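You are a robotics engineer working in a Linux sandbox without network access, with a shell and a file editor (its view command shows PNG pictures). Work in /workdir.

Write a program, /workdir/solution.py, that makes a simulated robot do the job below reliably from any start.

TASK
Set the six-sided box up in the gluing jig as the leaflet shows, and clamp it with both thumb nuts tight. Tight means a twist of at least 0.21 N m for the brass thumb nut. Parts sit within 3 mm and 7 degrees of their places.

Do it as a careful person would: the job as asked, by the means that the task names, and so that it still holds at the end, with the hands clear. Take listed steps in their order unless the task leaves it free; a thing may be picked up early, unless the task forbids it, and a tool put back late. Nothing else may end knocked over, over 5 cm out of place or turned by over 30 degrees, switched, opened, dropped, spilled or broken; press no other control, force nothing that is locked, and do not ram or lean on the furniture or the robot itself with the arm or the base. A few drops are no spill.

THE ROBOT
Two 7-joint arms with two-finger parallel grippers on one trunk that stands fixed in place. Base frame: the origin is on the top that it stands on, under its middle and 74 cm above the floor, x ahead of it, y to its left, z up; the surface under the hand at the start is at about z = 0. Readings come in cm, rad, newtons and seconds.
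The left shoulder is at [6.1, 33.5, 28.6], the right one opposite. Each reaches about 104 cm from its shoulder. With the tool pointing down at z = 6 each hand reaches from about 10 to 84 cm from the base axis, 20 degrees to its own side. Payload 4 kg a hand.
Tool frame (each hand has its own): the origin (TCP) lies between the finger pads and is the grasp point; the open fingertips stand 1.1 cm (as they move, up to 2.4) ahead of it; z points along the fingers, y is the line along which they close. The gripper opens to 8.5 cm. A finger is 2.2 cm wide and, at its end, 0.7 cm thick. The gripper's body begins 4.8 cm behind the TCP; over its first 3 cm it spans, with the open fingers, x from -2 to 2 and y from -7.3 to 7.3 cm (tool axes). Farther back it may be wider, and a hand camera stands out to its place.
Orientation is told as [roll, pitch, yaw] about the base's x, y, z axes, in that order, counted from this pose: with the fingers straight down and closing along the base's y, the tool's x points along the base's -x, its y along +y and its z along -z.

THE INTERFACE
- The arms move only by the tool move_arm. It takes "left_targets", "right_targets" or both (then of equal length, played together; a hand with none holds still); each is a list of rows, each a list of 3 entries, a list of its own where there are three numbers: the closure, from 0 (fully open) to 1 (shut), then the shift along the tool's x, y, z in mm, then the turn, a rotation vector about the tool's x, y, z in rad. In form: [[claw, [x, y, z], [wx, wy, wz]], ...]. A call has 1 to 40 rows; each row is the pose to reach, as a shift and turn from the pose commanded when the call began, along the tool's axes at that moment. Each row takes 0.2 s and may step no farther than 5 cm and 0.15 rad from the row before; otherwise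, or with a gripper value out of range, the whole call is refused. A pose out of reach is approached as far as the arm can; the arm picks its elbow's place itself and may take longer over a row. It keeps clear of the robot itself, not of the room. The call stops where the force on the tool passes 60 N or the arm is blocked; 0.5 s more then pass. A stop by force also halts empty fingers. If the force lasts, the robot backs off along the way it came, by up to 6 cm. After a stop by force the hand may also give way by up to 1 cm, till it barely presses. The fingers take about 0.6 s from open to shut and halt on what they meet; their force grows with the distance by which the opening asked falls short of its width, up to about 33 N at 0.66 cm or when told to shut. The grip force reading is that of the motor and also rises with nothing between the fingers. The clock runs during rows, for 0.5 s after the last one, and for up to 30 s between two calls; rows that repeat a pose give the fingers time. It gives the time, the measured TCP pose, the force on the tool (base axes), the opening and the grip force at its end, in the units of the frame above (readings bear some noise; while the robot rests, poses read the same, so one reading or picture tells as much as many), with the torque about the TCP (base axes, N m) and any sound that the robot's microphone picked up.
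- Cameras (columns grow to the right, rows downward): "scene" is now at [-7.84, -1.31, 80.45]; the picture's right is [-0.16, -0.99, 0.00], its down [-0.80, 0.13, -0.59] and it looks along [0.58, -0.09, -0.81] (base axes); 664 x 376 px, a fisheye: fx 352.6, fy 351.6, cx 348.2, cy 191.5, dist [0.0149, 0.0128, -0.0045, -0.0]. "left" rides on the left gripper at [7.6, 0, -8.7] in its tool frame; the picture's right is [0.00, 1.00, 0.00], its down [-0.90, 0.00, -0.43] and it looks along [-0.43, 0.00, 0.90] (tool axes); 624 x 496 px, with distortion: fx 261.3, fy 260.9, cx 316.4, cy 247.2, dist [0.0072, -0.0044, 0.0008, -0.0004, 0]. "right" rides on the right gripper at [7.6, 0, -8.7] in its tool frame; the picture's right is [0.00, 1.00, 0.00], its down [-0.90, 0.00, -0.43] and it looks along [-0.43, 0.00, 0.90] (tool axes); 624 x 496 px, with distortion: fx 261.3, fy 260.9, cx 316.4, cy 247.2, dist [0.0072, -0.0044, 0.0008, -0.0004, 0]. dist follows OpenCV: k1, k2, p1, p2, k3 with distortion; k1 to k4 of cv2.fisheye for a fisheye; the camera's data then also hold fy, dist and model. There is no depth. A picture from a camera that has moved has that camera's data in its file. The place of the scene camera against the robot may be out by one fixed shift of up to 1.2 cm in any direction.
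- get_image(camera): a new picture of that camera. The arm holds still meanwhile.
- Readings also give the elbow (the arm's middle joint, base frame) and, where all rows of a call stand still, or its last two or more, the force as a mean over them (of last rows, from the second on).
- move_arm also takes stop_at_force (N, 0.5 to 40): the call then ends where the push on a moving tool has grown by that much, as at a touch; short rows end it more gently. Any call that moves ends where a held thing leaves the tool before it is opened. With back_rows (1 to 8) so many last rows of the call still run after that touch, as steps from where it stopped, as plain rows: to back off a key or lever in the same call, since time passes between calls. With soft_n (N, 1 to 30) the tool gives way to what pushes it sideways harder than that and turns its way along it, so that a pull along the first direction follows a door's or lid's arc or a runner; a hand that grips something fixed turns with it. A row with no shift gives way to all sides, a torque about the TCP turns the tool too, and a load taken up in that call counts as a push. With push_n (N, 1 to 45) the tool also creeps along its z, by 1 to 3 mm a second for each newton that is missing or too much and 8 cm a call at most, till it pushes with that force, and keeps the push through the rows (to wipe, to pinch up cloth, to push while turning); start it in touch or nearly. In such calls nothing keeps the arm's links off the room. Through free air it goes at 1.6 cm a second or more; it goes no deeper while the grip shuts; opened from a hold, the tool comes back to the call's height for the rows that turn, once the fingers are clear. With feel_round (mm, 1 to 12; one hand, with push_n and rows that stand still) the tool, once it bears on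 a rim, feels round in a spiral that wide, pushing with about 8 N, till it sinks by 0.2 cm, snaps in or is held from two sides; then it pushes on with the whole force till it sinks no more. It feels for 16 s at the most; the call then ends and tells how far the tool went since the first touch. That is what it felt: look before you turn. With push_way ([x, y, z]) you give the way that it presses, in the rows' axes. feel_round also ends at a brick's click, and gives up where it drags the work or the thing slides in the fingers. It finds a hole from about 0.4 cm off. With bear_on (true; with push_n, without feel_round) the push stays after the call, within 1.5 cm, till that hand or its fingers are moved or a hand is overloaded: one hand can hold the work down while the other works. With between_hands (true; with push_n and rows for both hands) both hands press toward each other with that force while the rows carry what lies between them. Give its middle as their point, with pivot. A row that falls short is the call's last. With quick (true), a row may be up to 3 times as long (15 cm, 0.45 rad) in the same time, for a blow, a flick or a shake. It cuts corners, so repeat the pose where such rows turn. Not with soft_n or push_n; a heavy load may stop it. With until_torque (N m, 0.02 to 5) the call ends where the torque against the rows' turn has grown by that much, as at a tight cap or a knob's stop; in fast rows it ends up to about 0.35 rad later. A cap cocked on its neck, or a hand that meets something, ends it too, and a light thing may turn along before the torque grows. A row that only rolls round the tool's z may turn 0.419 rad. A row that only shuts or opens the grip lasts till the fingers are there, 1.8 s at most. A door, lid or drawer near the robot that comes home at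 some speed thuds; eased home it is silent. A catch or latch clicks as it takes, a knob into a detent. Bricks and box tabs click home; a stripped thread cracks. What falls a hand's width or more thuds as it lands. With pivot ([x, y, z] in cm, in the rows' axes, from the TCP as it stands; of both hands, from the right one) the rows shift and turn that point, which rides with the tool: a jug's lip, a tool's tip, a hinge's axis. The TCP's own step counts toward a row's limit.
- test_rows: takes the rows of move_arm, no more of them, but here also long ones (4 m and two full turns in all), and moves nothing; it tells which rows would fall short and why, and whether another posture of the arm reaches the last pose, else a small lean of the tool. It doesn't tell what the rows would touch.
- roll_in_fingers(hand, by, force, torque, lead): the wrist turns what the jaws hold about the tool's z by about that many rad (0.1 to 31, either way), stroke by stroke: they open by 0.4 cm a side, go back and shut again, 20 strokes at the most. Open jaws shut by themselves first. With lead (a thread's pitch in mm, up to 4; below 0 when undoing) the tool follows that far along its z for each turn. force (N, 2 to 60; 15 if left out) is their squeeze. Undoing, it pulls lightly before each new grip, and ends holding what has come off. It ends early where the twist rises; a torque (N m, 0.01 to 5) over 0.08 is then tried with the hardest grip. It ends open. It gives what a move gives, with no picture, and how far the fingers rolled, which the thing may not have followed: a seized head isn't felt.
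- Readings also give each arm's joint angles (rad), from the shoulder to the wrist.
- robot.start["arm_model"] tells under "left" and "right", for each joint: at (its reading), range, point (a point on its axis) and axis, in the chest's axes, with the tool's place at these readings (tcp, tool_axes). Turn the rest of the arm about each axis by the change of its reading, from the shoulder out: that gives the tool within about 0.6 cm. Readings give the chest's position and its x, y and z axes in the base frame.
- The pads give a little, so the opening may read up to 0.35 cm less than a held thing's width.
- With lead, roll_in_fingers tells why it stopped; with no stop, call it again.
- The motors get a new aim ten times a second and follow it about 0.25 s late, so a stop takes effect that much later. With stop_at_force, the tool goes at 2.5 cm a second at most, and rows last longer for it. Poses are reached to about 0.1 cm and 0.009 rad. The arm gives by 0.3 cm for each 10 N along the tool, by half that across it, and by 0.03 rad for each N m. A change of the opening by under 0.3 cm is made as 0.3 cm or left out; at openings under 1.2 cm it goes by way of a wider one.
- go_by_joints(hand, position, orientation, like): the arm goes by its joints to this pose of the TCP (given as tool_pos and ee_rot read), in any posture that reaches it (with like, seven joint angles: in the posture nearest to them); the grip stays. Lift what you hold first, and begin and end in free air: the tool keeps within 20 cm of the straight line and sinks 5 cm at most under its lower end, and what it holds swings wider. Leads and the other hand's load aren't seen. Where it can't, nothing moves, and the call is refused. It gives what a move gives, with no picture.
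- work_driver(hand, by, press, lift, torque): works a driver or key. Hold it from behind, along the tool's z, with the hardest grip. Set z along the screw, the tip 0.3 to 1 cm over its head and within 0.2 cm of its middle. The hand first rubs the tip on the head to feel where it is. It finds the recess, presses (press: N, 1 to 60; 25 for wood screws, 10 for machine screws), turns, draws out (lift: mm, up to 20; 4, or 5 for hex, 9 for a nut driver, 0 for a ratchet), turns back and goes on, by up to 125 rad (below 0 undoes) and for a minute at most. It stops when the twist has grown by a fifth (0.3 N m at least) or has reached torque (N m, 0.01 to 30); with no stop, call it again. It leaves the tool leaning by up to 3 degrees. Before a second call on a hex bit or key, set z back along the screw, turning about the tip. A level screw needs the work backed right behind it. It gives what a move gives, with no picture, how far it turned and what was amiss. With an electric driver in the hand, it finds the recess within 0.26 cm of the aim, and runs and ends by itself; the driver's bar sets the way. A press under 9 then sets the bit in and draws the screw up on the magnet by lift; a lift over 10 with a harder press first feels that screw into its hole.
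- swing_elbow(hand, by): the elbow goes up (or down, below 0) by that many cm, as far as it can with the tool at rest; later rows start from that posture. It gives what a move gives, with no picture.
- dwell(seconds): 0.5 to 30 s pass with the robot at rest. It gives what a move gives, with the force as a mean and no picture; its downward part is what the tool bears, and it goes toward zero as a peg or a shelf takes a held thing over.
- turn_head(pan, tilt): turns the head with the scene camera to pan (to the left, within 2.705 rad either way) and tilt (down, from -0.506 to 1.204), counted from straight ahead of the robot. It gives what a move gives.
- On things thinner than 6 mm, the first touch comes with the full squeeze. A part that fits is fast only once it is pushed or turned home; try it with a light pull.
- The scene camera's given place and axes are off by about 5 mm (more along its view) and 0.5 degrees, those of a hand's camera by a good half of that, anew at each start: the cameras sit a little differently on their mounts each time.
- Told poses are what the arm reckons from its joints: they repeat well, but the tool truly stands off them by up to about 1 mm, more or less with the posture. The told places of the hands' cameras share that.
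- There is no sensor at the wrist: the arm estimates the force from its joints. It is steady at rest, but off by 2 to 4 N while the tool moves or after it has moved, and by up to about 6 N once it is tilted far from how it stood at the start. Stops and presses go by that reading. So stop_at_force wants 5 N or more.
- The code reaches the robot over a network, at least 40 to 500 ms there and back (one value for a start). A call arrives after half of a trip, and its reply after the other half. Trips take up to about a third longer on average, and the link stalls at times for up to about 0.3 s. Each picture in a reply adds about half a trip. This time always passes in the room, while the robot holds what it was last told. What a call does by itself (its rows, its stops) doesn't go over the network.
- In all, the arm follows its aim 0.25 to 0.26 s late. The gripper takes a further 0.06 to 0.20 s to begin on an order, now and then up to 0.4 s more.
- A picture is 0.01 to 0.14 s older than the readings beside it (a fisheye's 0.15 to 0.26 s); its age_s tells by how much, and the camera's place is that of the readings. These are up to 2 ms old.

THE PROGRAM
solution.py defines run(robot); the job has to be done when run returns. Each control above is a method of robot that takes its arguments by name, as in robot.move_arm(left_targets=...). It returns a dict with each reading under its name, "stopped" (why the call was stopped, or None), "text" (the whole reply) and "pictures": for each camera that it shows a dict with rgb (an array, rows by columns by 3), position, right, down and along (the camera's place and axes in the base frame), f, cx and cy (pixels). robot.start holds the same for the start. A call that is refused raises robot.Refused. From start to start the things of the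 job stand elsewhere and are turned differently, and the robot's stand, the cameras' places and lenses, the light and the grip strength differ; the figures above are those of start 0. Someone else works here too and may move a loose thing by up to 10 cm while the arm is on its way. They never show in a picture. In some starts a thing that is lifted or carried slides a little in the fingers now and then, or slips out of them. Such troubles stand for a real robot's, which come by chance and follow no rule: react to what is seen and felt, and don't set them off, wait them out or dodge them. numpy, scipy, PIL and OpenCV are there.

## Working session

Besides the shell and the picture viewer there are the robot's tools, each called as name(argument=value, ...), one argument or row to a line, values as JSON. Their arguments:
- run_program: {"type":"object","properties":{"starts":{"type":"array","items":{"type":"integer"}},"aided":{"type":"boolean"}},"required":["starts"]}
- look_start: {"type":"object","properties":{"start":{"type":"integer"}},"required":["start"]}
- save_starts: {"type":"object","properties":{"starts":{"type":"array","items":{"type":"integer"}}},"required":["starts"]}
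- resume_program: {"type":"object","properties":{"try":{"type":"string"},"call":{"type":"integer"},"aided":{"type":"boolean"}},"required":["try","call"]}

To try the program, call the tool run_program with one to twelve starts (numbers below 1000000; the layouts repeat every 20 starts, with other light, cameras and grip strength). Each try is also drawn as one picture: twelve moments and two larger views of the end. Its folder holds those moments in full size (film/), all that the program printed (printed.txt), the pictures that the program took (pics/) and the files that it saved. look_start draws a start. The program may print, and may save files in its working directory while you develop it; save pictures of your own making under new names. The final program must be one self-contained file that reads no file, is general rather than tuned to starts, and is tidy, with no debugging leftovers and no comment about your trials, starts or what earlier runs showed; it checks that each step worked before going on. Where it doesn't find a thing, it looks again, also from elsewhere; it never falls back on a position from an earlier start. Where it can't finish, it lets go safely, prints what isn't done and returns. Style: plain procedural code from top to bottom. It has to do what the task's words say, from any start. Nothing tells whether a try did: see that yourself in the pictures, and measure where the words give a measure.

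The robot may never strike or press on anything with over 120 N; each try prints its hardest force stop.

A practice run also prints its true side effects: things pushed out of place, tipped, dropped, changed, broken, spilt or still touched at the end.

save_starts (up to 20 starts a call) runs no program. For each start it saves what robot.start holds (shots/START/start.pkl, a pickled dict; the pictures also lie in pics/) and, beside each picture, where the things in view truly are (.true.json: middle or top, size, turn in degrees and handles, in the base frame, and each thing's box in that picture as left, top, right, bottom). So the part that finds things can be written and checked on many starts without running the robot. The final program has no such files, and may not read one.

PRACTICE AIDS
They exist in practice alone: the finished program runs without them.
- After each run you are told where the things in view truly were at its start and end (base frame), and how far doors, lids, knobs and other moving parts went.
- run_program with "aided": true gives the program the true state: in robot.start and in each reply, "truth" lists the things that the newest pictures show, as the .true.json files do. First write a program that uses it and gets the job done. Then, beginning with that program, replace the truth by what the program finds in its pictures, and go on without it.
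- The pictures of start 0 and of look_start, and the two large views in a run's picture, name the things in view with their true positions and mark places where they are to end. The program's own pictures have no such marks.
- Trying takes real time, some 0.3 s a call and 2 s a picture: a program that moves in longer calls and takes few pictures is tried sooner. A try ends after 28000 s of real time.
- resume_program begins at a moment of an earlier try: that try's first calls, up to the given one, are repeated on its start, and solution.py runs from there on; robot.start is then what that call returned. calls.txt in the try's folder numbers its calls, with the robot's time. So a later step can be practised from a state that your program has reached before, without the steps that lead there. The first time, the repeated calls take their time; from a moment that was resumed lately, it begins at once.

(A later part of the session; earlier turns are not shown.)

```bash
cd /workdir && wc -l src/*.py && cat src/a_geo.py src/b_arm.py
```

```text
  233 src/a_geo.py
  282 src/b_arm.py
  178 src/c_see.py
  201 src/d_find.py
  108 src/dev.py
  261 src/e_move.py
  233 src/f_job.py
 1496 total
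"""Sets the six-sided box up in the gluing jig and clamps it with both thumb nuts.

The leaflet's order: six walls, six corner blocks, bottom board, pressing pad, clamp bar, two nuts.
Every part is found by fitting its edges to pictures of the hand cameras, measured again in the
fingers, set in its place by feel and then checked by eye.

Lengths are in cm and angles in degrees (joints in rad). A pose is a 4 x 4 matrix. Once the jig is
found, poses are told in its frame: the origin on the bench under its middle, x away from the robot,
the studs along y.
"""
import functools
import itertools

import cv2
import numpy as np
from numpy.linalg import inv, norm
from scipy.spatial.transform import Rotation


# ---------------------------------------------------------------- geometry

def frame(x=0.0, y=0.0, z=0.0, yaw=0.0, pitch=0.0, roll=0.0):
    pose = np.eye(4)
    pose[:3, :3] = Rotation.from_euler("xyz", [roll, pitch, yaw], degrees=True).as_matrix()
    pose[:3, 3] = x, y, z
    return pose


def twist(vector):
    """The pose given by a shift and a rotation vector."""
    pose = np.eye(4)
    pose[:3, :3] = cv2.Rodrigues(np.array(vector[3:], float))[0]
    pose[:3, 3] = vector[:3]
    return pose


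def untwist(pose):
    return np.r_[pose[:3, 3], Rotation.from_matrix(pose[:3, :3]).as_rotvec()]


def moved(pose, points):
    return np.asarray(points, float) @ pose[:3, :3].T + pose[:3, 3]


def raised(pose, by):
    return frame(z=by) @ pose


def gap(one, other):
    """How far two poses are apart: the distance and the angle."""
    step = untwist(inv(one) @ other)
    return norm(step[:3]), np.degrees(norm(step[3:]))


def box(x, y, z):
    """A box from its ranges, as its middle's pose and its half sizes."""
    low, high = np.array([x, y, z], float).T
    return frame(*(low + high) / 2), (high - low) / 2


def placed(pose, boxes):
    return [(pose @ middle, half) for middle, half in boxes]


def swollen(boxes, by):
    return [(middle, half + by) for middle, half in boxes]


def corners(boxes):
    signs = np.array(list(itertools.product((-1, 1), repeat=3)))
    return np.vstack([moved(middle, signs * half) for middle, half in boxes])


def skin(boxes, step=0.7):
    """Points all over the faces of boxes."""
    points = []
    for middle, half in boxes:
        axes = [np.linspace(-1, 1, int(2 * size / step) + 2) for size in half]
        grid = np.stack(np.meshgrid(*axes), -1).reshape(-1, 3)
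        points.append(moved(middle, grid[np.abs(grid).max(1) == 1] * half))
    return np.vstack(points)


def distance(points, boxes):
    """Each point's distance from the nearest box, below 0 inside one."""
    nearest = np.full(len(points), 99.0)
    for middle, half in boxes:
        out = np.abs((points - middle[:3, 3]) @ middle[:3, :3]) - half
        nearest = np.minimum(nearest, norm(np.maximum(out, 0), axis=1) + np.minimum(out.max(1), 0))
    return nearest


def hidden(place, points, boxes):
    """Which points lie behind a box, as seen from a place."""
    covered, nearly = np.zeros(len(points), bool), 1 - 0.3 / norm(points - place, axis=1)
    for middle, half in boxes:
        start, way = (place - middle[:3, 3]) @ middle[:3, :3], (points - place) @ middle[:3, :3] + 1e-9
        one, other = (-half - start) / way, (half - start) / way
        enters, leaves = np.minimum(one, other).max(1), np.maximum(one, other).min(1)
        covered |= (enters < leaves) & (enters > 0) & (enters < nearly)
    return covered


def polygon(radius, sides):
    turn = np.arange(sides) * 2 * np.pi / sides
    return radius * np.c_[np.cos(turn), np.sin(turn)]


def hexagon(half_width):
    return polygon(half_width / np.cos(np.pi / 6), 6)


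def oblong(half_x, half_y):
    return np.array([(half_x, half_y), (-half_x, half_y), (-half_x, -half_y), (half_x, -half_y)])


def hex_boxes(half_width, z):
    side = half_width * np.tan(np.pi / 6)
    slab = box((-side, side), (-half_width, half_width), z)
    return [(frame(yaw=yaw) @ slab[0], slab[1]) for yaw in (0, 60, 120)]


def solid(layers, step):
    """Samples of the edges of a solid whose outline is given at several heights.

    A row holds a point, the edge's direction and the normals of the two faces that meet there,
    each as long as its face is wide.
    """
    rings = [np.c_[outline, np.full(len(outline), z)] for z, outline in layers]
    count, outline = len(rings[0]), layers[0][1]
    sides = [np.cross(np.roll(low, -1, 0) - low, high - low) for low, high in zip(rings, rings[1:])]
    top = np.tile([0, 0, np.prod(np.ptp(outline, axis=0))], (count, 1))
    faces = [-top] + sides + [top]
    lines = [(ring[i], ring[(i + 1) % count], faces[k][i], faces[k + 1][i])
             for k, ring in enumerate(rings) for i in range(count)]
    lines += [(rings[k][i], rings[k + 1][i], faces[k + 1][i - 1], faces[k + 1][i])
              for k in range(len(sides)) for i in range(count)]
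    rows = []
    for start, end, one, other in lines:
        length = norm(end - start)
        number = max(2 if start[2] == end[2] and count < 10 else 1, round(length / step))
        rows += [np.r_[start + (end - start) * (i + 0.5) / number, np.r_[end - start, one, other] / length]
                 for i in range(number)]
    return np.array(rows)


def rim(outline, z, step, facing=1):
    """Samples of an outline that shows from above (or from below, with facing -1)."""
    rows = solid([(z - 1, outline), (z, outline)], step)
    rows = rows[rows[:, 2] == z]
    rows[:, 6:9] = rows[:, 9:12] = 0, 0, 9 * facing
    return rows


def turned(pose, rows):
    """Edge samples carried to a pose."""
    rows = (rows.reshape(-1, 3) @ pose[:3, :3].T).reshape(-1, 12)
    rows[:, :3] += pose[:3, 3]
    return rows


# ---------------------------------------------------------------- the jig, the parts and the bench

STUD_Y, STUD_TOP, WALL_TOP = 9.8, 11.2, 5.7
SIDES = [frame(yaw=30 + 60 * k) for k in range(6)]
TIPS = [frame(yaw=60 * k) for k in range(6)]

JIG_EDGES = np.vstack(
    [rim(hexagon(4.83), 2.6, 0.7), rim(oblong(10, 12.5), 1.2, 2.5)]
    + [turned(side @ frame(5.845), rim(oblong(0.38, 1.22), 2.6, 0.7)) for side in SIDES]
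    + [turned(frame(y=y), rim(polygon(radius, sides), z, 1))
       for y in (-STUD_Y, STUD_Y) for radius, sides, z in ((0.3, 6, STUD_TOP), (0.82, 12, 8.95))])


def block_outline(apex):
    half = np.array([(0.91, 0.91), (0.47, 1.31), (-apex - 0.41, 1.31), (-apex - 0.71, 1.25)])
    return np.vstack([half, (-apex, 0), half[::-1] * [1, -1]])


def holes(radius, height, places=(0,)):
    return np.vstack([turned(frame(x), rim(polygon(radius, 12), z, 1, facing))
                      for x in places for z, facing in ((0, -1), (height, 1))])


# A part's frame lies in the middle of its foot (a block's at its hole, with the notch toward -x).
EDGES = {
    "wall": solid([(0, oblong(2.85, 0.15)), (4.5, oblong(2.85, 0.15))], 0.3),
    "block": np.vstack([solid([(0, block_outline(0.98)), (0.4, block_outline(1.18)), (5.05, block_outline(1.18)),
                               (5.5, block_outline(0.98))], 0.4), holes(0.41, 5.5)]),
    "board": solid([(0, hexagon(5.3)), (0.3, hexagon(5.3))], 0.5),
    "pad": np.vstack([solid([(0, hexagon(5.2)), (0.9, hexagon(5.2))], 0.6), rim(polygon(1.78, 20), 2.9, 1)]),
    "bar": np.vstack([solid([(0, oblong(11.5, 1.3)), (1.3, oblong(11.5, 1.3))], 0.6),
                      holes(0.48, 1.3, (-STUD_Y, STUD_Y))]),
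    "nut": np.vstack([solid([(0.5, polygon(1.45, 24)), (1.7, polygon(1.485, 24))], 0.45), holes(0.385, 1.7)]),
}
BOXES = {
    "wall": [box((-2.85, 2.85), (-0.15, 0.15), (0, 4.5))],
    "block": [box((-1.95, 0.9), (-1.3, 1.3), (0, 5.5))],
    "board": hex_boxes(5.3, (0, 0.3)),
    "pad": hex_boxes(5.2, (0, 0.9)) + hex_boxes(1.7, (0.9, 2.9)),
    "bar": [box((-11.5, 11.5), (-1.3, 1.3), (0, 1.3))],
    "nut": hex_boxes(1.4, (0, 1.7)),
}
SEATS = {
    "wall": [side @ frame(5.15, 0, 1.2, yaw=90) for side in SIDES],
    "block": [tip @ frame(7.4, 0, 1.2) for tip in TIPS],
    "board": [frame(z=WALL_TOP)],
    "pad": [frame(z=6.0)],
    "bar": [frame(z=8.9, yaw=90)],
    "nut": [frame(0, y, 10.2) for y in (-STUD_Y, STUD_Y)],
}
HAND = {"wall": "left", "block": "right", "board": "left", "pad": "left", "bar": "right", "nut": "right"}
OTHER = {"left": "right", "right": "left"}

# What is fixed to the bench with the jig, as zones to keep out of.
BENCH_TOP = [box((-44, 40), (-65, 120), (-20, 0))]
JIG_BOXES = (
    [box((-10, 10), (-12.5, 12.5), (0, 1.2))] + hex_boxes(4.9, (1.2, 2.6))
    + [(side @ frame(5.8, 0, 1.9), np.array([0.45, 1.2, 0.7])) for side in SIDES]
    + [(tip @ frame(7.4, 0, 2.9), np.array([0.35, 0.35, 1.7])) for tip in TIPS]
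    + [box((-r, r), (y - r, y + r), (1.2, top))
       for y in (-STUD_Y, STUD_Y) for r, top in ((0.8, 9), (0.4, STUD_TOP))])
LEAFLET_EDGES = turned(frame(pitch=-61) @ frame(15.3), rim(oblong(15.3, 21.3), 0, 1.5))
LEAFLET_BOXES = [(frame(pitch=29) @ frame(4, 0, 15.3), np.array([4, 21.3, 15.3])), box((8, 20), (-21.3, 21.3), (0, 15))]
RACK_SLOTS = -6 + 3.6 * np.arange(6)
ROOM_BOXES = [
    box((-8.1, 14.1), (17, 22), (0, 2)),                                        # rack of the walls
    box((-6.2, -1.8), (30, 37), (0, 2)),                                        # holder of the board
    box((-11, 19), (44.3, 120), (0, 12)),                                       # the neighbouring kit
    box((17, 37), (68, 120), (0, 27)),                                          # its leaflet
    box((-60, 60), (-90, -63), (0, 150)),                                       # side wall
    box((37.3, 60), (-90, 120), (0, 150)),                                      # back wall
]


# ---------------------------------------------------------------- what is known while the job runs

STATE = {}


def begin(robot):
    STATE.clear()
    STATE.update(robot=robot, reading=robot.start, model=robot.start["arm_model"],
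                 chest=np.array(robot.start["chest position"], float), fixed=[],
                 loose={kind: [] for kind in SEATS}, seated={kind: {} for kind in SEATS})
    for hand in OTHER:
        STATE[hand] = {"jig": np.eye(4), "mount_error": np.eye(4), "aim": None, "load": None, "bench_colour": None,
                       "opening": reading(hand, "width")}
        STATE[hand]["mount"] = inv(tool(hand)) @ camera_pose(robot.start["pictures"][hand])


def reading(hand, name):
    return STATE["reading"][f"{hand}_{name}"]


def command(control, **arguments):
    """Calls a control of the robot, keeps its readings and tells why it stopped, if it did."""
    try:
        STATE["reading"] = getattr(STATE["robot"], control)(**arguments)
    except STATE["robot"].Refused as refusal:
        return f"refused: {refusal}"
    return STATE["reading"]["stopped"]


def obstacles(without=None):
    """The boxes of all that stands on the bench, the robot's own feet included."""
    feet = [box((-10, 6), (-5.5, 5.5), (0, 90))]
    feet += [box((1.2, 10.8), (y - 4.8, y + 4.8), (0, 24)) for y in (-33, 33)]
    boxes = placed(inv(STATE["right"]["jig"]), feet) + STATE["fixed"]
    for kind in SEATS:
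        for pose in STATE["loose"][kind] + list(STATE["seated"][kind].values()):
            if pose is not without:
                boxes += placed(pose, BOXES[kind])
    return boxes


# ---------------------------------------------------------------- the arms

DOWN = np.diag([-1.0, 1.0, -1.0, 1.0])
JOINT_LIMITS = np.array([2.8, 2.0, 2.8, 2.46, 2.0, 1.92, 2.8])


def tool_at(x, y, z, heading, lean=0.0):
    """A pose of the tool with the fingers down. Its camera looks toward the heading; lean tips the wrist that way."""
    return frame(x, y, z, yaw=heading, pitch=lean) @ DOWN


def tool(hand):
    told = frame(*reading(hand, "tool_pos"), *np.degrees(reading(hand, "ee_rot"))[::-1]) @ DOWN
    return inv(STATE[hand]["jig"]) @ told


def joints(hand):
    return np.array(reading(hand, "joint angles"), float)


def forward(hand, angles):
    """The tool's pose at these joint angles, and a point and the direction of each joint's axis."""
    model = STATE["model"][hand]
    pose = inv(STATE[hand]["jig"])
    pose[:3, 3] += pose[:3, :3] @ STATE["chest"]
    points, axes = [], []
    for axis, point, turn in zip(np.array(model["axis"]), np.array(model["point"]), angles - model["at"]):
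        points.append(moved(pose, point))
        axes.append(pose[:3, :3] @ axis)
        step = twist(np.r_[0, 0, 0, axis / norm(axis) * turn])
        step[:3, 3] = point - step[:3, :3] @ point
        pose = pose @ step
    end = np.eye(4)
    end[:3, :3], end[:3, 3] = np.transpose(model["tool_axes"]), model["tcp"]
    return pose @ end, np.array(points), np.array(axes)


def posture(hand, pose):
    """Joint angles for a pose with the elbow upright over the line from shoulder to wrist, or None."""
    told = STATE[hand]["jig"] @ pose
    out = moved(told, [0, 0, -31]) - STATE["chest"] - STATE["model"][hand]["point"][1]
    if not 25 < norm(out) < 72:
        return None
    swing = np.arctan2(out[1], out[0]) * np.sign(STATE["model"][hand]["axis"][0][2])
    elbow = np.arccos((out @ out - 42.1 ** 2 - 31.4 ** 2) / (2 * 42.1 * 31.4))
    shoulder = np.arccos(out[2] / norm(out)) - np.arcsin(31.4 * np.sin(elbow) / norm(out))
    angles = np.array([swing, shoulder, 0, elbow, 0, 0, 0])
    _, _, axes = forward(hand, angles)
    forearm = axes[4] * np.sign(axes[4] @ (inv(STATE[hand]["jig"])[:3, :3] @ out + [0, 0, -20]))
    bend = np.cross(forearm, pose[:3, 2])
    angles[4] = np.arctan(np.cross(axes[5], bend) @ axes[4] / (axes[5] @ bend + 1e-9))
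    angles[5] = np.arctan2(forward(hand, angles)[2][5] @ bend, forearm @ pose[:3, 2])
    reached, _, axes = forward(hand, angles)
    angles[6] = np.arctan2(np.cross(reached[:3, 0], pose[:3, 0]) @ axes[6], reached[:3, 0] @ pose[:3, 0])
    return solved(hand, pose, angles, JOINT_LIMITS)


def solved(hand, pose, angles, limits):
    """Joint angles for a pose, near the given ones and within limits, or None."""
    for _ in range(20):
        reached, points, axes = forward(hand, angles)
        turn = cv2.Rodrigues(pose[:3, :3] @ reached[:3, :3].T)[0].ravel()
        error = np.r_[(pose - reached)[:3, 3] / 30, turn]
        if np.abs(error).max() < 2e-3:
            return angles if np.all(np.abs(angles) < limits) else None
        slopes = np.r_[np.cross(axes, reached[:3, 3] - points).T / 30, axes.T]
        slopes[:, 2] *= 0.05
        angles = angles + slopes.T @ np.linalg.solve(slopes @ slopes.T + 2e-4 * np.eye(6), error)
    return None


def fingertip(opening):
    """How far the fingertips stand ahead of the tool's origin."""
    return np.sqrt(5.75 ** 2 - (opening / 2 - 0.55) ** 2) - 3.3


@functools.lru_cache(maxsize=None)
def fingers(opening):
    """The boxes of the fingers and their linkage in the tool's frame."""
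    inner, tip = opening / 2, fingertip(opening)
    knuckle = np.interp(opening, [0, 2.6, 4.3, 8.5], [5.7, 6.1, 6.3, 6.4]), np.interp(opening, [0, 8.5], [-6.2, -8.7])
    boxes = [box((-1.1, 1.1), (inner, inner + 0.75), (tip - 0.7, tip)),
             box((-1.1, 1.1), (inner, inner + 1.3), (tip - 4.2, tip - 0.7)),
             box((-1.4, 1.4), (inner, inner + 3.1), (tip - 5.5, tip - 4.2))]
    for start, end, half_width in (((inner + 2.5, tip - 5), knuckle, 1.2), ((inner + 0.7, tip - 4.6), (1.3, -7.7), 1.95)):
        (y, z), (dy, dz) = np.add(start, end) / 2, np.subtract(end, start)
        boxes.append((frame(0, y, z, roll=np.degrees(np.arctan2(dz, dy))),
                      np.array([half_width, np.hypot(dy, dz) / 2 + 0.4, 0.65])))
    return boxes + placed(frame(yaw=180), boxes)


@functools.lru_cache(maxsize=None)
def hand_balls(opening):
    """The hand as balls (x, y, z, radius) in the tool's frame: fingers, body, camera and wrist."""
    points = skin(fingers(opening))
    body = [(0, -2, -8.3, 2.3), (0, 2, -8.3, 2.3), (0, 0, -12.5, 4.5), (-3.8, 0, -10.2, 2.9), (8.3, 0, -10, 2.6),
            (5.2, 0, -11.8, 1.6), (0, 0, -17, 4.5), (5, -2, -17.5, 3.2), (5, 2, -17.5, 3.2), (0, 0, -22, 4.8),
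            (0, 0, -27, 5), (0, 0, -31, 6)]
    return np.vstack([np.c_[points, np.zeros(len(points))], body])


def arm_balls(hand, angles):
    _, points, _ = forward(hand, angles)
    line = np.vstack([np.linspace(points[1], points[3], 9), np.linspace(points[3], points[5], 7)])
    return np.c_[line, np.full(len(line), 5.5)]


def clearance(hand, pose, opening, boxes, angles=None):
    """The least distance of the hand from the boxes; with joint angles, of the arm and from the other arm too."""
    balls = hand_balls(round(opening, 1)).copy()
    balls[:, :3] = moved(pose, balls[:, :3])
    near = [one for one in boxes if norm(one[0][:3, 3] - pose[:3, 3]) < norm(one[1]) + 14]
    thin = balls[:, 3] == 0
    least = distance(balls[thin, :3], near).min()
    thick = balls[~thin] if angles is None else np.vstack([balls[~thin], arm_balls(hand, angles)[3:]])
    least = min(least, (distance(thick[:, :3], boxes) - thick[:, 3]).min())
    return min(least, (thick[:, 2] - thick[:, 3]).min())


def arms_apart(hand, pose, angles):
    """The least distance between this arm, in the given posture, and the other one as it stands."""
    both = []
    for side, at, posed in ((hand, pose, angles), (OTHER[hand], tool(OTHER[hand]), joints(OTHER[hand]))):
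        balls = np.vstack([hand_balls(0.0)[-12:], (0, 0, -3, 6)])
        balls[:, :3] = moved(at, balls[:, :3])
        both.append(np.vstack([balls, arm_balls(side, posed)]))
    one, other = both
    return (norm(one[:, None, :3] - other[:, :3], axis=2) - one[:, None, 3] - other[:, 3]).min()


def aim(hand):
    """The pose that the hand was last told to take."""
    told = STATE[hand]["aim"]
    return tool(hand) if told is None else inv(STATE[hand]["jig"]) @ told


def play(hand, poses, **options):
    """Runs poses as rows of move_arm and tells why the arm stopped, if it did."""
    claw = 1 - min(STATE[hand]["opening"], 8.5) / 8.5
    for first in range(0, len(poses), 40):
        if STATE[hand]["load"] and not still_held(hand):
            return "dropped"
        chunk = poses[first:first + 40]
        start = aim(hand)
        steps = [untwist(inv(start) @ pose) for pose in chunk]
        rows = [[claw, (step[:3] * 10).tolist(), step[3:].tolist()] for step in steps]
        stopped = command("move_arm", **{f"{hand}_targets": rows}, **options)
        STATE[hand]["aim"] = STATE[hand]["jig"] @ chunk[-1]
        if stopped or gap(tool(hand), chunk[-1])[0] > 1:
            way = [pose for one, other in zip([start] + chunk, chunk) for pose in line(one, other, 0.03)] + [start]
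            nearest = min(way, key=lambda pose: norm((pose - tool(hand))[:3, 3]))
            touched = stopped and "as much as was asked" in stopped
            STATE[hand].update(aim=STATE[hand]["jig"] @ nearest if touched else None, astray=True)
            return stopped or "fell short"
    return None


def line(start, end, pace, turn=7.0):
    """Poses on the straight way from one pose to another, at most pace and turn apart."""
    length, angle = gap(start, end)
    step = untwist(inv(start) @ end)
    count = int(max(length / pace, angle / turn)) + 1
    return [start @ twist(step * k / count) for k in range(1, count + 1)]


def slide(hand, pose, pace=2.0, **options):
    return play(hand, line(aim(hand), pose, pace) + [pose], **options)


def set_opening(hand, opening):
    STATE[hand]["opening"] = opening
    if abs(reading(hand, "width") - opening) > 0.1:
        play(hand, [aim(hand)] * 2)


def jump(hand, pose, angles):
    """Goes by the joints to a pose and a posture."""
    told = STATE[hand]["jig"] @ pose
    orientation = Rotation.from_matrix((told @ DOWN)[:3, :3]).as_euler("xyz")
    stopped = command("go_by_joints", hand=hand, position=told[:3, 3].tolist(), orientation=orientation.tolist(),
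                      like=angles.tolist())
    STATE[hand].update(aim=None if stopped else told, astray=bool(stopped))
    return stopped


def route(hand, pose, level, bow):
    """A way to a pose that rises to a level, crosses over by the joints in a bow and then sinks, with its clearance."""
    start, limits = aim(hand), np.maximum(JOINT_LIMITS, np.abs(joints(hand)) + 0.05)
    top_start, top_end = (raised(one, max(0, level - one[2, 3])) for one in (start, pose))
    first, last = solved(hand, top_start, joints(hand), limits), posture(hand, top_end)
    if first is None or last is None:
        return -99, []

    def on_the_way(share):
        return np.clip(first + (last - first) * share + bow * np.sin(np.pi * share), -limits, limits)

    sweep = [on_the_way(share) for share in np.linspace(0, 1, 21)]
    across = [forward(hand, angles)[0] for angles in sweep]
    boxes, load = obstacles(), STATE[hand]["load"]
    least = 99
    for at, angles in zip(across[1:], sweep[1:]):
        least = min(least, clearance(hand, at, reading(hand, "width"), boxes, angles), arms_apart(hand, at, angles))
        if load:
            points = skin(placed(at @ load["grip"], BOXES[load["kind"]]), 1.0)
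            least = min(least, distance(points, boxes + BENCH_TOP).min())
    steps = np.array([gap(one, other) for one, other in zip(across, across[1:])]).max(0)
    count = int(max(steps[0] / 3.2, steps[1] / 7) * 20) + 1
    shares = np.cumsum(np.r_[0.4, 0.8, np.ones(count - 1), 0.8, 0.4])
    poses = line(start, top_start, 3) if top_start[2, 3] > start[2, 3] else []
    for share in shares / shares[-1]:
        error = untwist(inv(across[0]) @ top_start) * (1 - share) + untwist(inv(across[-1]) @ top_end) * share
        poses.append(forward(hand, on_the_way(share))[0] @ twist(error))
    return least, poses + line(top_end, pose, 3)


def travel(hand, pose):
    """Takes the hand to a pose in free air, over all that is in the way. Tells whether it got there."""
    angles = None if pose is None else posture(hand, pose)
    if angles is None:
        return False
    bows = np.random.default_rng(0).normal(size=(40, 7)) * (0.25, 0.25, 0, 0.35, 0, 0.3, 0.6)
    ways = [(level, 0) for level in (0, 15, 19, 23, 28, 34, 42)] + list(zip(itertools.cycle((15, 21, 27)), bows))
    best = (-99, [])
    for number, (level, bow) in enumerate(ways):
        best = max(best, route(hand, pose, level, bow), key=lambda way: way[0])
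        if best[0] > (1.2 if number < 6 else 0.7):
            break
    if best[0] < 0.2:
        return False
    if play(hand, best[1]) not in (None, "fell short") or (STATE[hand]["load"] and not still_held(hand)):
        return False
    off = gap(tool(hand), pose)
    if STATE[hand]["astray"] or off[0] > 0.15 or off[1] > 0.7 or np.abs(joints(hand) - angles)[[2, 3, 6]].max() > 0.3:
        return jump(hand, pose, angles) is None
    return True


def still_held(hand):
    return reading(hand, "width") > 0.12 and abs(reading(hand, "width") - STATE[hand]["load"]["width"]) < 0.35
```

```bash
cd /workdir && cat src/c_see.py src/d_find.py
```

```text
# ---------------------------------------------------------------- pictures

def camera_pose(picture):
    pose = np.eye(4)
    axes = np.transpose([picture["right"], picture["down"], picture["along"]])
    pose[:3, :3], pose[:3, 3] = Rotation.from_matrix(axes).as_matrix(), picture["position"]
    return pose


def look(hand):
    return as_view(hand, STATE["robot"].get_image(camera=hand)["pictures"][hand], reading(hand, "width"))


def as_view(hand, picture, opening):
    """A picture with what the fitting needs: its lens, the slopes of its colours and where the fingers hide things."""
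    image = np.asarray(picture["rgb"], np.float32)
    view = {"hand": hand, "told": camera_pose(picture), "image": cv2.GaussianBlur(image, (0, 0), 0.6),
            "lens": (picture["f"], picture["fy"], picture["cx"], picture["cy"], *picture["dist"][:4])}
    soft = cv2.GaussianBlur(image, (0, 0), 1.0)
    dx, dy = (cv2.Sobel(soft, cv2.CV_32F, *order, scale=1 / 8) for order in ((1, 0), (0, 1)))
    view["slopes"] = cv2.GaussianBlur(np.dstack([dx * dx, dx * dy, dy * dy]).reshape(*dx.shape[:2], 3, 3).sum(3),
                                      (0, 0), 0.7)
    view["field"] = np.zeros(image.shape[:2], np.uint8)
    view["field"][4:int(picture["cy"] + 0.62 * picture["fy"]), 4:-4] = 1
    into_camera = inv(STATE[hand]["mount"] @ STATE[hand]["mount_error"])
    view["fingers"], view["free"] = placed(into_camera, swollen(fingers(round(opening, 1)), 0.1)), view["field"].copy()
    for one in view["fingers"]:
        hull = cv2.convexHull(np.round(to_pixels(view, corners([one]))).astype(np.int32))
        cv2.fillConvexPoly(view["free"], hull, 0)
    return view


def eye(view):
    """Where the camera truly was."""
    return inv(STATE[view["hand"]]["jig"]) @ view["told"] @ STATE[view["hand"]]["mount_error"]


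def tool_of(view):
    return inv(STATE[view["hand"]]["jig"]) @ view["told"] @ inv(STATE[view["hand"]]["mount"])


def to_pixels(view, points):
    """Points in the camera's frame as columns and rows."""
    fx, fy, cx, cy, k1, k2, p1, p2 = view["lens"]
    depth = np.maximum(points[..., 2], 0.5)
    x, y = points[..., 0] / depth, points[..., 1] / depth
    r2 = np.minimum(x * x + y * y, 3)
    gain = 1 + r2 * (k1 + r2 * k2)
    return np.stack([fx * (x * gain + 2 * p1 * x * y + p2 * (r2 + 2 * x * x)) + cx,
                     fy * (y * gain + 2 * p2 * x * y + p1 * (r2 + 2 * y * y)) + cy], -1)


def sample(image, pixels):
    column = np.clip(pixels[..., 0] + 0.5, 0, image.shape[1] - 1).astype(int)
    return image[np.clip(pixels[..., 1] + 0.5, 0, image.shape[0] - 1).astype(int), column]


def in_sight(view, points, rows):
    """For edge samples in the camera's frame: their pixels, their normals there and which of them face the camera."""
    pixels = to_pixels(view, points)
    along = rows[:, 3:5] * points[..., 2:] - points[..., :2] * rows[:, 5:6]
    across = along[..., ::-1] * [1, -1] / (norm(along, axis=-1, keepdims=True) + 1e-9)
    away = norm(points, axis=-1)
    one, other = (-view["lens"][0] * (points * rows[:, k:k + 3]).sum(-1) / away ** 2 for k in (6, 9))
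    bend = (rows[:, 6:9] * rows[:, 9:12]).sum(1) / norm(rows[:, 6:9], axis=1) / norm(rows[:, 9:12], axis=1)
    crease = (np.minimum(one, other) > 2.2) & ((bend < 0.9) | (norm(rows[:, 6:9], axis=1) > 8.9))
    return pixels, across, ((one * other < 0) | crease) & (points[..., 2] > 1)


def nearest_edges(view, pixels, across, reach):
    """Looks across each sample for the steepest change of colour: how far off it is, and whether there is one."""
    steps = np.arange(-reach - 1, reach + 1.01, 0.5)
    profile = 0
    for side in (-1.2, 0, 1.2):
        spots = (pixels + side * across[:, ::-1] * [1, -1])[:, None] + steps[:, None] * across[:, None]
        profile = profile + cv2.remap(view["image"], spots.astype(np.float32), None, cv2.INTER_LINEAR) / 3
    slope, steps = norm(profile[:, 2:] - profile[:, :-2], axis=2), steps[2:-2]
    before, here, after = slope[:, :-2], slope[:, 1:-1], slope[:, 2:]
    peaks = np.where((here >= before) & (here >= after) & (here > 3.5), np.sqrt(here), 0)
    best = np.arange(len(pixels)), np.argmax(peaks * np.exp(-(steps / reach) ** 2), 1)
    bow = np.minimum(before[best] - 2 * here[best] + after[best], -1e-6)
    return steps[best[1]] + 0.25 * (before[best] - after[best]) / bow, peaks[best] > 0


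def fit(views, edges, pose, slack, cover=(), tint=None, pivot=None, reaches=(4, 2.5, 1.5, 1.5), mount_slack=(0,) * 6):
    """Moves a shape from its guessed pose till its edges lie on those of the pictures.

    slack tells how far it may be off, along and about the pivot's axes. Gives the pose, the share of
    its visible edges that were found and the change of the camera's mount.
    """
    pivot = frame(*pose[:3, 3]) if pivot is None else pivot
    sigma = np.r_[slack[:3], np.radians(slack[3:]), mount_slack[:3], np.radians(mount_slack[3:])]
    free, change = np.flatnonzero(sigma), np.zeros(12)
    eyes, rest = [eye(view) for view in views], inv(pivot) @ pose

    def relative(camera, change):
        return inv(camera @ twist(change[6:])) @ pivot @ twist(change[:6]) @ rest

    def misses(change):
        return np.concatenate([((to_pixels(view, moved(relative(camera, change), points)) - target) * across).sum(1)
                               for view, camera, points, target, across in matches])

    for reach in reaches:
        matches, visible = [], 0
        for view, camera in zip(views, eyes):
            rows = turned(relative(camera, change), edges)
            pixels, across, shown = in_sight(view, rows[:, :3], rows)
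            shown &= sample(view["field"], pixels) > 0
            shown[shown] = ~hidden(np.zeros(3), rows[shown, :3], view["fingers"] + placed(inv(camera), cover))
            if shown.any():
                pixels, across, visible = pixels[shown], across[shown], visible + shown.sum()
                shift, found = nearest_edges(view, pixels, across, reach)
                if tint and reach < 2:
                    found &= np.any([sample(tinted(view, tint), pixels + side * across) for side in (-2, 2)], axis=0)
                matches.append((view, camera, edges[shown][found, :3],
                                (pixels + shift[:, None] * across)[found], across[found]))
        if visible < 8:
            return pose, 0.0, np.eye(4)
        for _ in range(3):
            error = misses(change)
            slopes = np.transpose([(misses(change + 1e-4 * np.eye(12)[k]) - error) / 1e-4 for k in free])
            weighted = slopes.T * 4 / (1 + (3.5 * error / reach) ** 2)
            change[free] -= np.linalg.solve(weighted @ slopes + np.diag(sigma[free] ** -2.0),
                                            weighted @ error + change[free] / sigma[free] ** 2)
    return pivot @ twist(change[:6]) @ rest, (np.abs(misses(change)) < 0.8).sum() / visible, twist(change[6:])


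def scan(view, edges, pose, shifts):
    """How well the picture's edges match a shape at a pose, for each of many shifts of it."""
    into_camera = inv(eye(view))
    rows = turned(into_camera @ pose, edges)
    scores = []
    for chunk in np.array_split(shifts @ into_camera[:3, :3].T, len(shifts) // 1500 + 1):
        pixels, across, facing = in_sight(view, rows[:, :3] + chunk[:, None], rows)
        shown = facing & (sample(view["free"], pixels) > 0)
        xx, xy, yy = np.moveaxis(sample(view["slopes"], pixels), -1, 0)
        steep = xx * across[..., 0] ** 2 + 2 * xy * across[..., 0] * across[..., 1] + yy * across[..., 1] ** 2
        strength = np.maximum(np.sqrt(np.abs(steep)) - np.sqrt(np.abs(xx + yy - steep)), 0)
        scores.append((shown * strength / (strength + 5)).sum(1) / np.maximum(shown.sum(1), 0.5 * facing.sum(1) + 1))
    return np.concatenate(scores)


def best_match(view, edges, poses, shifts):
    """Each pose at the shift that suits the picture best, with its score, the best first."""
    scores = [scan(view, thinned(edges), pose, shifts) for pose in poses]
    return sorted(((one.max(), frame(*shifts[one.argmax()]) @ pose) for one, pose in zip(scores, poses)),
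                  key=lambda match: -match[0])


def thinned(edges, count=140):
    return edges[np.random.default_rng(0).permutation(len(edges))[:count]]


def grid(xs, ys, zs=(0,)):
    return np.stack(np.meshgrid(xs, ys, zs), -1).reshape(-1, 3).astype(float)


def span(reach, step):
    count = int(reach / step)
    return np.arange(-count, count + 1) * step


def tinted(view, tint):
    """Where the picture may show a material, judged by its colour against the bench's."""
    if tint not in view:
        bench = STATE[view["hand"]]["bench_colour"]
        soft = cv2.GaussianBlur(view["image"], (0, 0), 1.8 if tint == "green" else 1)
        red, green, blue = np.moveaxis(np.log((soft + 4) / (bench + 4)), -1, 0)
        warm, yellow = red - green, green - blue
        mask = {"red": (warm > 0.45) & (yellow < 0.25),
                "brass": (yellow > 0.5) | ((green > 0.3) & (yellow > 0.15) & (warm < 0.08)),
                "green": (yellow - warm > 0.044) & (yellow < 0.3) & (warm < 0.03) | (green < -0.45) & (warm < 0.05),
                "wood": (yellow > 0.15) & (warm > -0.02) & (warm < 0.4) & (green > -0.3),
                "card": (yellow > 0.06) & (yellow < 0.32) & (warm > 0) & (warm < 0.25)}[tint]
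        view[tint] = cv2.morphologyEx(mask.astype(np.uint8), cv2.MORPH_CLOSE, np.ones((5, 5))) > 0
    return view[tint]


# ---------------------------------------------------------------- finding the jig and the parts

TINT = {"wall": "card", "block": "red", "board": "card", "pad": "wood", "bar": "green", "nut": "brass"}
# Points of a part that have its colour, from wherever they are seen.
CORE = {
    "wall": grid([0, -2, 2], [0], [3.2, 4]),
    "block": grid([-0.3], [0], [2.75, 1, 4.5]),
    "board": np.vstack([(0, 0, 0.15), np.c_[hexagon(3.3), np.full(6, 0.15)]]),
    "pad": np.vstack([(0, 0, 0.9), np.c_[hexagon(3.9), np.full(6, 0.9)]]),
    "bar": grid([0, -4, 4, -8, 8], [0], [0.9]),
    "nut": grid([0, -0.9, 0.9], [0], [1.2]),
}
BENCH_AREA = (-42, 36), (-62, 44)
# How a part stands to begin with: its pose, its possible turns and where on the bench it may be.
STANDS = {
    "wall": [(frame(z=0.6), [90], ((x, x + 0.1), (18.5, 20.6))) for x in RACK_SLOTS],
    "block": [(frame(), range(0, 360, 10), BENCH_AREA)],
    "board": [(frame(z=5.9, roll=90), [90], ((-6, -2), (30, 37)))],
    "pad": [(frame(), range(0, 60, 3), BENCH_AREA)],
    "bar": [(frame(), np.arange(0, 180, 1.5), BENCH_AREA)],
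    "nut": [(frame(), [0], BENCH_AREA)],
}
ON_BENCH = (0.4, 0.4, 0.02, 0.2, 0.2, 8)


def middle_of(kind, pose):
    return (pose @ BOXES[kind][0][0])[:3, 3]


def bench_colour(view):
    """The commonest colour of a picture taken from above."""
    colours = cv2.GaussianBlur(view["image"], (0, 0), 2)[view["free"] > 0][::7]
    hues = np.diff(np.log(colours + 4), axis=1)
    counts, *bins = np.histogram2d(*hues.T, bins=np.arange(-0.6, 0.6, 0.01))
    peak = np.unravel_index(cv2.GaussianBlur(counts, (0, 0), 1.5).argmax(), counts.shape)
    return np.median(colours[norm(hues - [bins[0][peak[0]], bins[1][peak[1]]] - 0.005, axis=1) < 0.04], axis=0)


def candidates(view, edges, tint, core, stands, within=None):
    """Poses at which a shape has the right colour, the best match of edges first."""
    into_camera, mask, edges = inv(eye(view)), tinted(view, tint), thinned(edges)

    def has_tint(points, unseen):
        pixels = to_pixels(view, moved(into_camera, points))
        return np.where(sample(view["free"], pixels) > 0, sample(mask, pixels), unseen)

    found = []
    for stand, turns, (xs, ys) in stands:
        stand = frame(*-moved(stand, core[0])[:2]) @ stand
        places = grid(np.arange(*xs, 0.25), np.arange(*ys, 0.25))
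        if within is not None:
            places = places[norm(places[:, :2] - within[0][:2], axis=1) < within[1]]
        places = places[has_tint(places + moved(stand, core[0]), False)]
        for turn in turns:
            pose, shifts = frame(yaw=turn) @ stand, places
            for point in moved(pose, core[1:]):
                shifts = shifts[has_tint(shifts + point, True)]
            if len(shifts):
                scores = scan(view, edges, pose, shifts)
                found += [(scores[k], frame(*shifts[k]) @ pose) for k in np.argsort(-scores)[:40] if scores[k] > 0.2]
    return sorted(found, key=lambda one: -one[0])


def overlap(kind, one, other):
    return distance(moved(one, CORE[kind]), placed(other, BOXES[kind])).min() < 0.8


def spot(view, kind, stands, within=None):
    """The parts of a kind that a picture shows, each with the share of its edges that was found."""
    tried, found = [], []
    for _, guess in candidates(view, EDGES[kind], TINT[kind], CORE[kind], stands, within):
        if len(tried) >= 40:
            break
        if any(gap(guess, one) < (0.7, 0) and gap(guess, one)[1] < 25 for one in tried):
            continue
        if sum(overlap(kind, guess, one) for one in tried) >= 3:
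            continue
        tried.append(guess)
        pose, support, _ = fit([view], EDGES[kind], guess, ON_BENCH, STATE["fixed"], TINT[kind])
        if support > 0.55 and distance(middle_of(kind, pose)[None], STATE["fixed"])[0] > 0:
            found.append((support, pose))
    parts = []
    for support, pose in sorted(found, key=lambda one: -one[0]):
        if not any(overlap(kind, pose, other) for _, other in parts):
            parts.append((support, pose))
    return parts


def share_in_sight(view, kind, pose):
    rows = turned(inv(eye(view)) @ pose, EDGES[kind])
    pixels, _, facing = in_sight(view, rows[:, :3], rows)
    return sample(view["free"], pixels)[facing].sum() / max(facing.sum(), 1)


def take_stock(view, kinds, within=None):
    """Brings the list of loose parts up to date with a picture."""
    for kind in kinds:
        seen = [pose for _, pose in spot(view, kind, STANDS[kind], within)
                if not any(overlap(kind, pose, one) for one in STATE["seated"][kind].values())]
        kept = [pose for pose in STATE["loose"][kind] if not any(overlap(kind, pose, one) for one in seen)]
        STATE["loose"][kind] = kept + seen


def sighting(hand, target, away, headings, leans=(0,), below=12.0):
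    """A pose from which the camera sees a point that far off and that many degrees from the tool's axis."""
    sight = STATE[hand]["mount"][:3, 3] + away * np.array([-np.sin(np.radians(below)), 0, np.cos(np.radians(below))])
    for lean, heading in itertools.product(leans, headings):
        pose = tool_at(*target, heading, lean) @ frame(*-sight)
        angles = posture(hand, pose)
        if angles is not None and clearance(hand, pose, 8.5, obstacles(), angles) > 1.5:
            return pose
    return None


def park(hand):
    """Takes a hand up and out of the other's way."""
    side = 1 if hand == "left" else -1
    pose = inv(STATE[hand]["jig"]) @ tool_at(32, 36 * side, 33, 180)
    return gap(tool(hand), pose)[0] < 1 or travel(hand, pose) or jump(hand, pose, posture(hand, pose)) is None


def find_jig(hand):
    """Looks for the jig from above, from one place after another, and gives its pose."""
    side = 1 if hand == "left" else -1
    core = np.vstack([(0, 0, 2.6), np.c_[hexagon(3.5), np.full(6, 2.6)]])
    for x, y in ((36, 5 * side), (28, -10 * side), (42, 20 * side), (44, -10 * side)):
        pose = sighting(hand, (x, y, 0), 43, (180, 225, 135), (10,), 15)
        if not travel(hand, pose):
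            continue
        view = look(hand)
        STATE[hand]["bench_colour"] = bench_colour(view)
        stands = [(frame(), range(-90, 90, 3), ((10, 70), (-40, 40)))]
        for _, guess in candidates(view, JIG_EDGES, "wood", core, stands)[:1]:
            jig, support, _ = fit([view], JIG_EDGES, guess, (0.5, 0.5, 0.4, 0.4, 0.4, 3))
            if support > 0.6:
                return frame(*jig[:2, 3], yaw=np.degrees(np.arctan2(jig[1, 0], jig[0, 0])))
    return None


def calibrate(hand):
    """Views the jig from all round to learn both where it is and how the camera truly sits on the hand."""
    side = 1 if hand == "left" else -1
    if STATE[hand]["bench_colour"] is None:
        if not any(travel(hand, sighting(hand, (x, 0, 0), 38, (180, 225, 135), (10, 20, 0), 15)) for x in (-8, -2, 4)):
            return False
        STATE[hand]["bench_colour"] = bench_colour(look(hand))
    views = []
    for heading, lean, away in ((180, 0, 23), (90, -20, 26), (10, 0, 23), (-80, 0, 23), (-150, 20, 23)):
        pose = sighting(hand, (0, 0, 2), away, side * (heading + np.array([0, 20, -20, 40, -40])), (lean,))
        if travel(hand, pose):
            views.append(look(hand))
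    if len(views) < 3:
        return False
    shifts = grid(span(2.4, 0.12), span(2.4, 0.12))
    seen = np.concatenate([best_match(view, JIG_EDGES, [np.eye(4)], shifts)[0][1][:2, 3] for view in views])
    causes = np.vstack([np.c_[np.eye(2), -eye(view)[:2, :3]] for view in views])
    errors = np.linalg.solve(causes.T @ causes + np.diag([0.01, 0.01, 0.1, 0.1, 0.1]), causes.T @ seen)
    jig, STATE[hand]["mount_error"] = frame(*errors[:2]), STATE[hand]["mount_error"] @ frame(*errors[2:])
    for slack, reaches in (((1, 1, 0.03, 0.05, 0.05, 2), (7, 5, 4, 3)), ((1, 1, 0.05, 0.05, 0.05, 2), (3, 2, 1.5, 1.5))):
        jig, support, change = fit(views, JIG_EDGES, jig, slack, reaches=reaches, mount_slack=(0.4,) * 6)
        STATE[hand]["mount_error"] = STATE[hand]["mount_error"] @ change
    STATE[hand]["jig"] = STATE[hand]["jig"] @ jig
    return support > 0.6


def find_leaflet(hand):
    """Finds where the leaflet stands behind the jig. Gives its boxes, wider ones if it is not made out."""
    for y in (0, -15, 15):
        pose = sighting(hand, (12, y, 0), 42, (180, 200, 160), (15, 5, 25), 20)
        if travel(hand, pose):
            view, shifts = look(hand), grid(np.arange(12, 24, 0.25), span(20, 0.25))
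            _, guess = best_match(view, LEAFLET_EDGES, [frame(yaw=turn) for turn in span(8, 1)], shifts)[0]
            leaflet, support, _ = fit([view], LEAFLET_EDGES, guess, (0.5, 0.5, 0, 0, 1, 2))
            if support > 0.5:
                return placed(leaflet, LEAFLET_BOXES)
    return placed(frame(16, -3), LEAFLET_BOXES) + placed(frame(16, 8), LEAFLET_BOXES)


LOOKOUTS = {"left": [(3, 22, 27), (10, 32, 32), (-6, 26, 30), (18, 28, 30), (-18, 15, 34)],
            "right": [(-12, -20, 38), (8, -36, 38), (-12, -46, 36), (-20, 2, 34), (20, -42, 32), (-26, -18, 30),
                      (-26, -48, 30), (4, -12, 30)]}


def missing(kind):
    return len(SEATS[kind]) - len(STATE["seated"][kind]) - len(STATE["loose"][kind])


def survey(hand, kinds):
    """Looks over the bench from one place after another till all the loose parts of these kinds are found."""
    park(OTHER[hand])
    set_opening(hand, 8.5)
    for kind in kinds:
        STATE["loose"][kind] = []
    for x, y, away in LOOKOUTS[hand]:
        pose = sighting(hand, (x, y, 0), away, (180, 210, 150, 240, 120, 270, 90, 0), (5,), 15)
        if travel(hand, pose):
            take_stock(look(hand), kinds)
        if all(missing(kind) <= 0 for kind in kinds):
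            return
```

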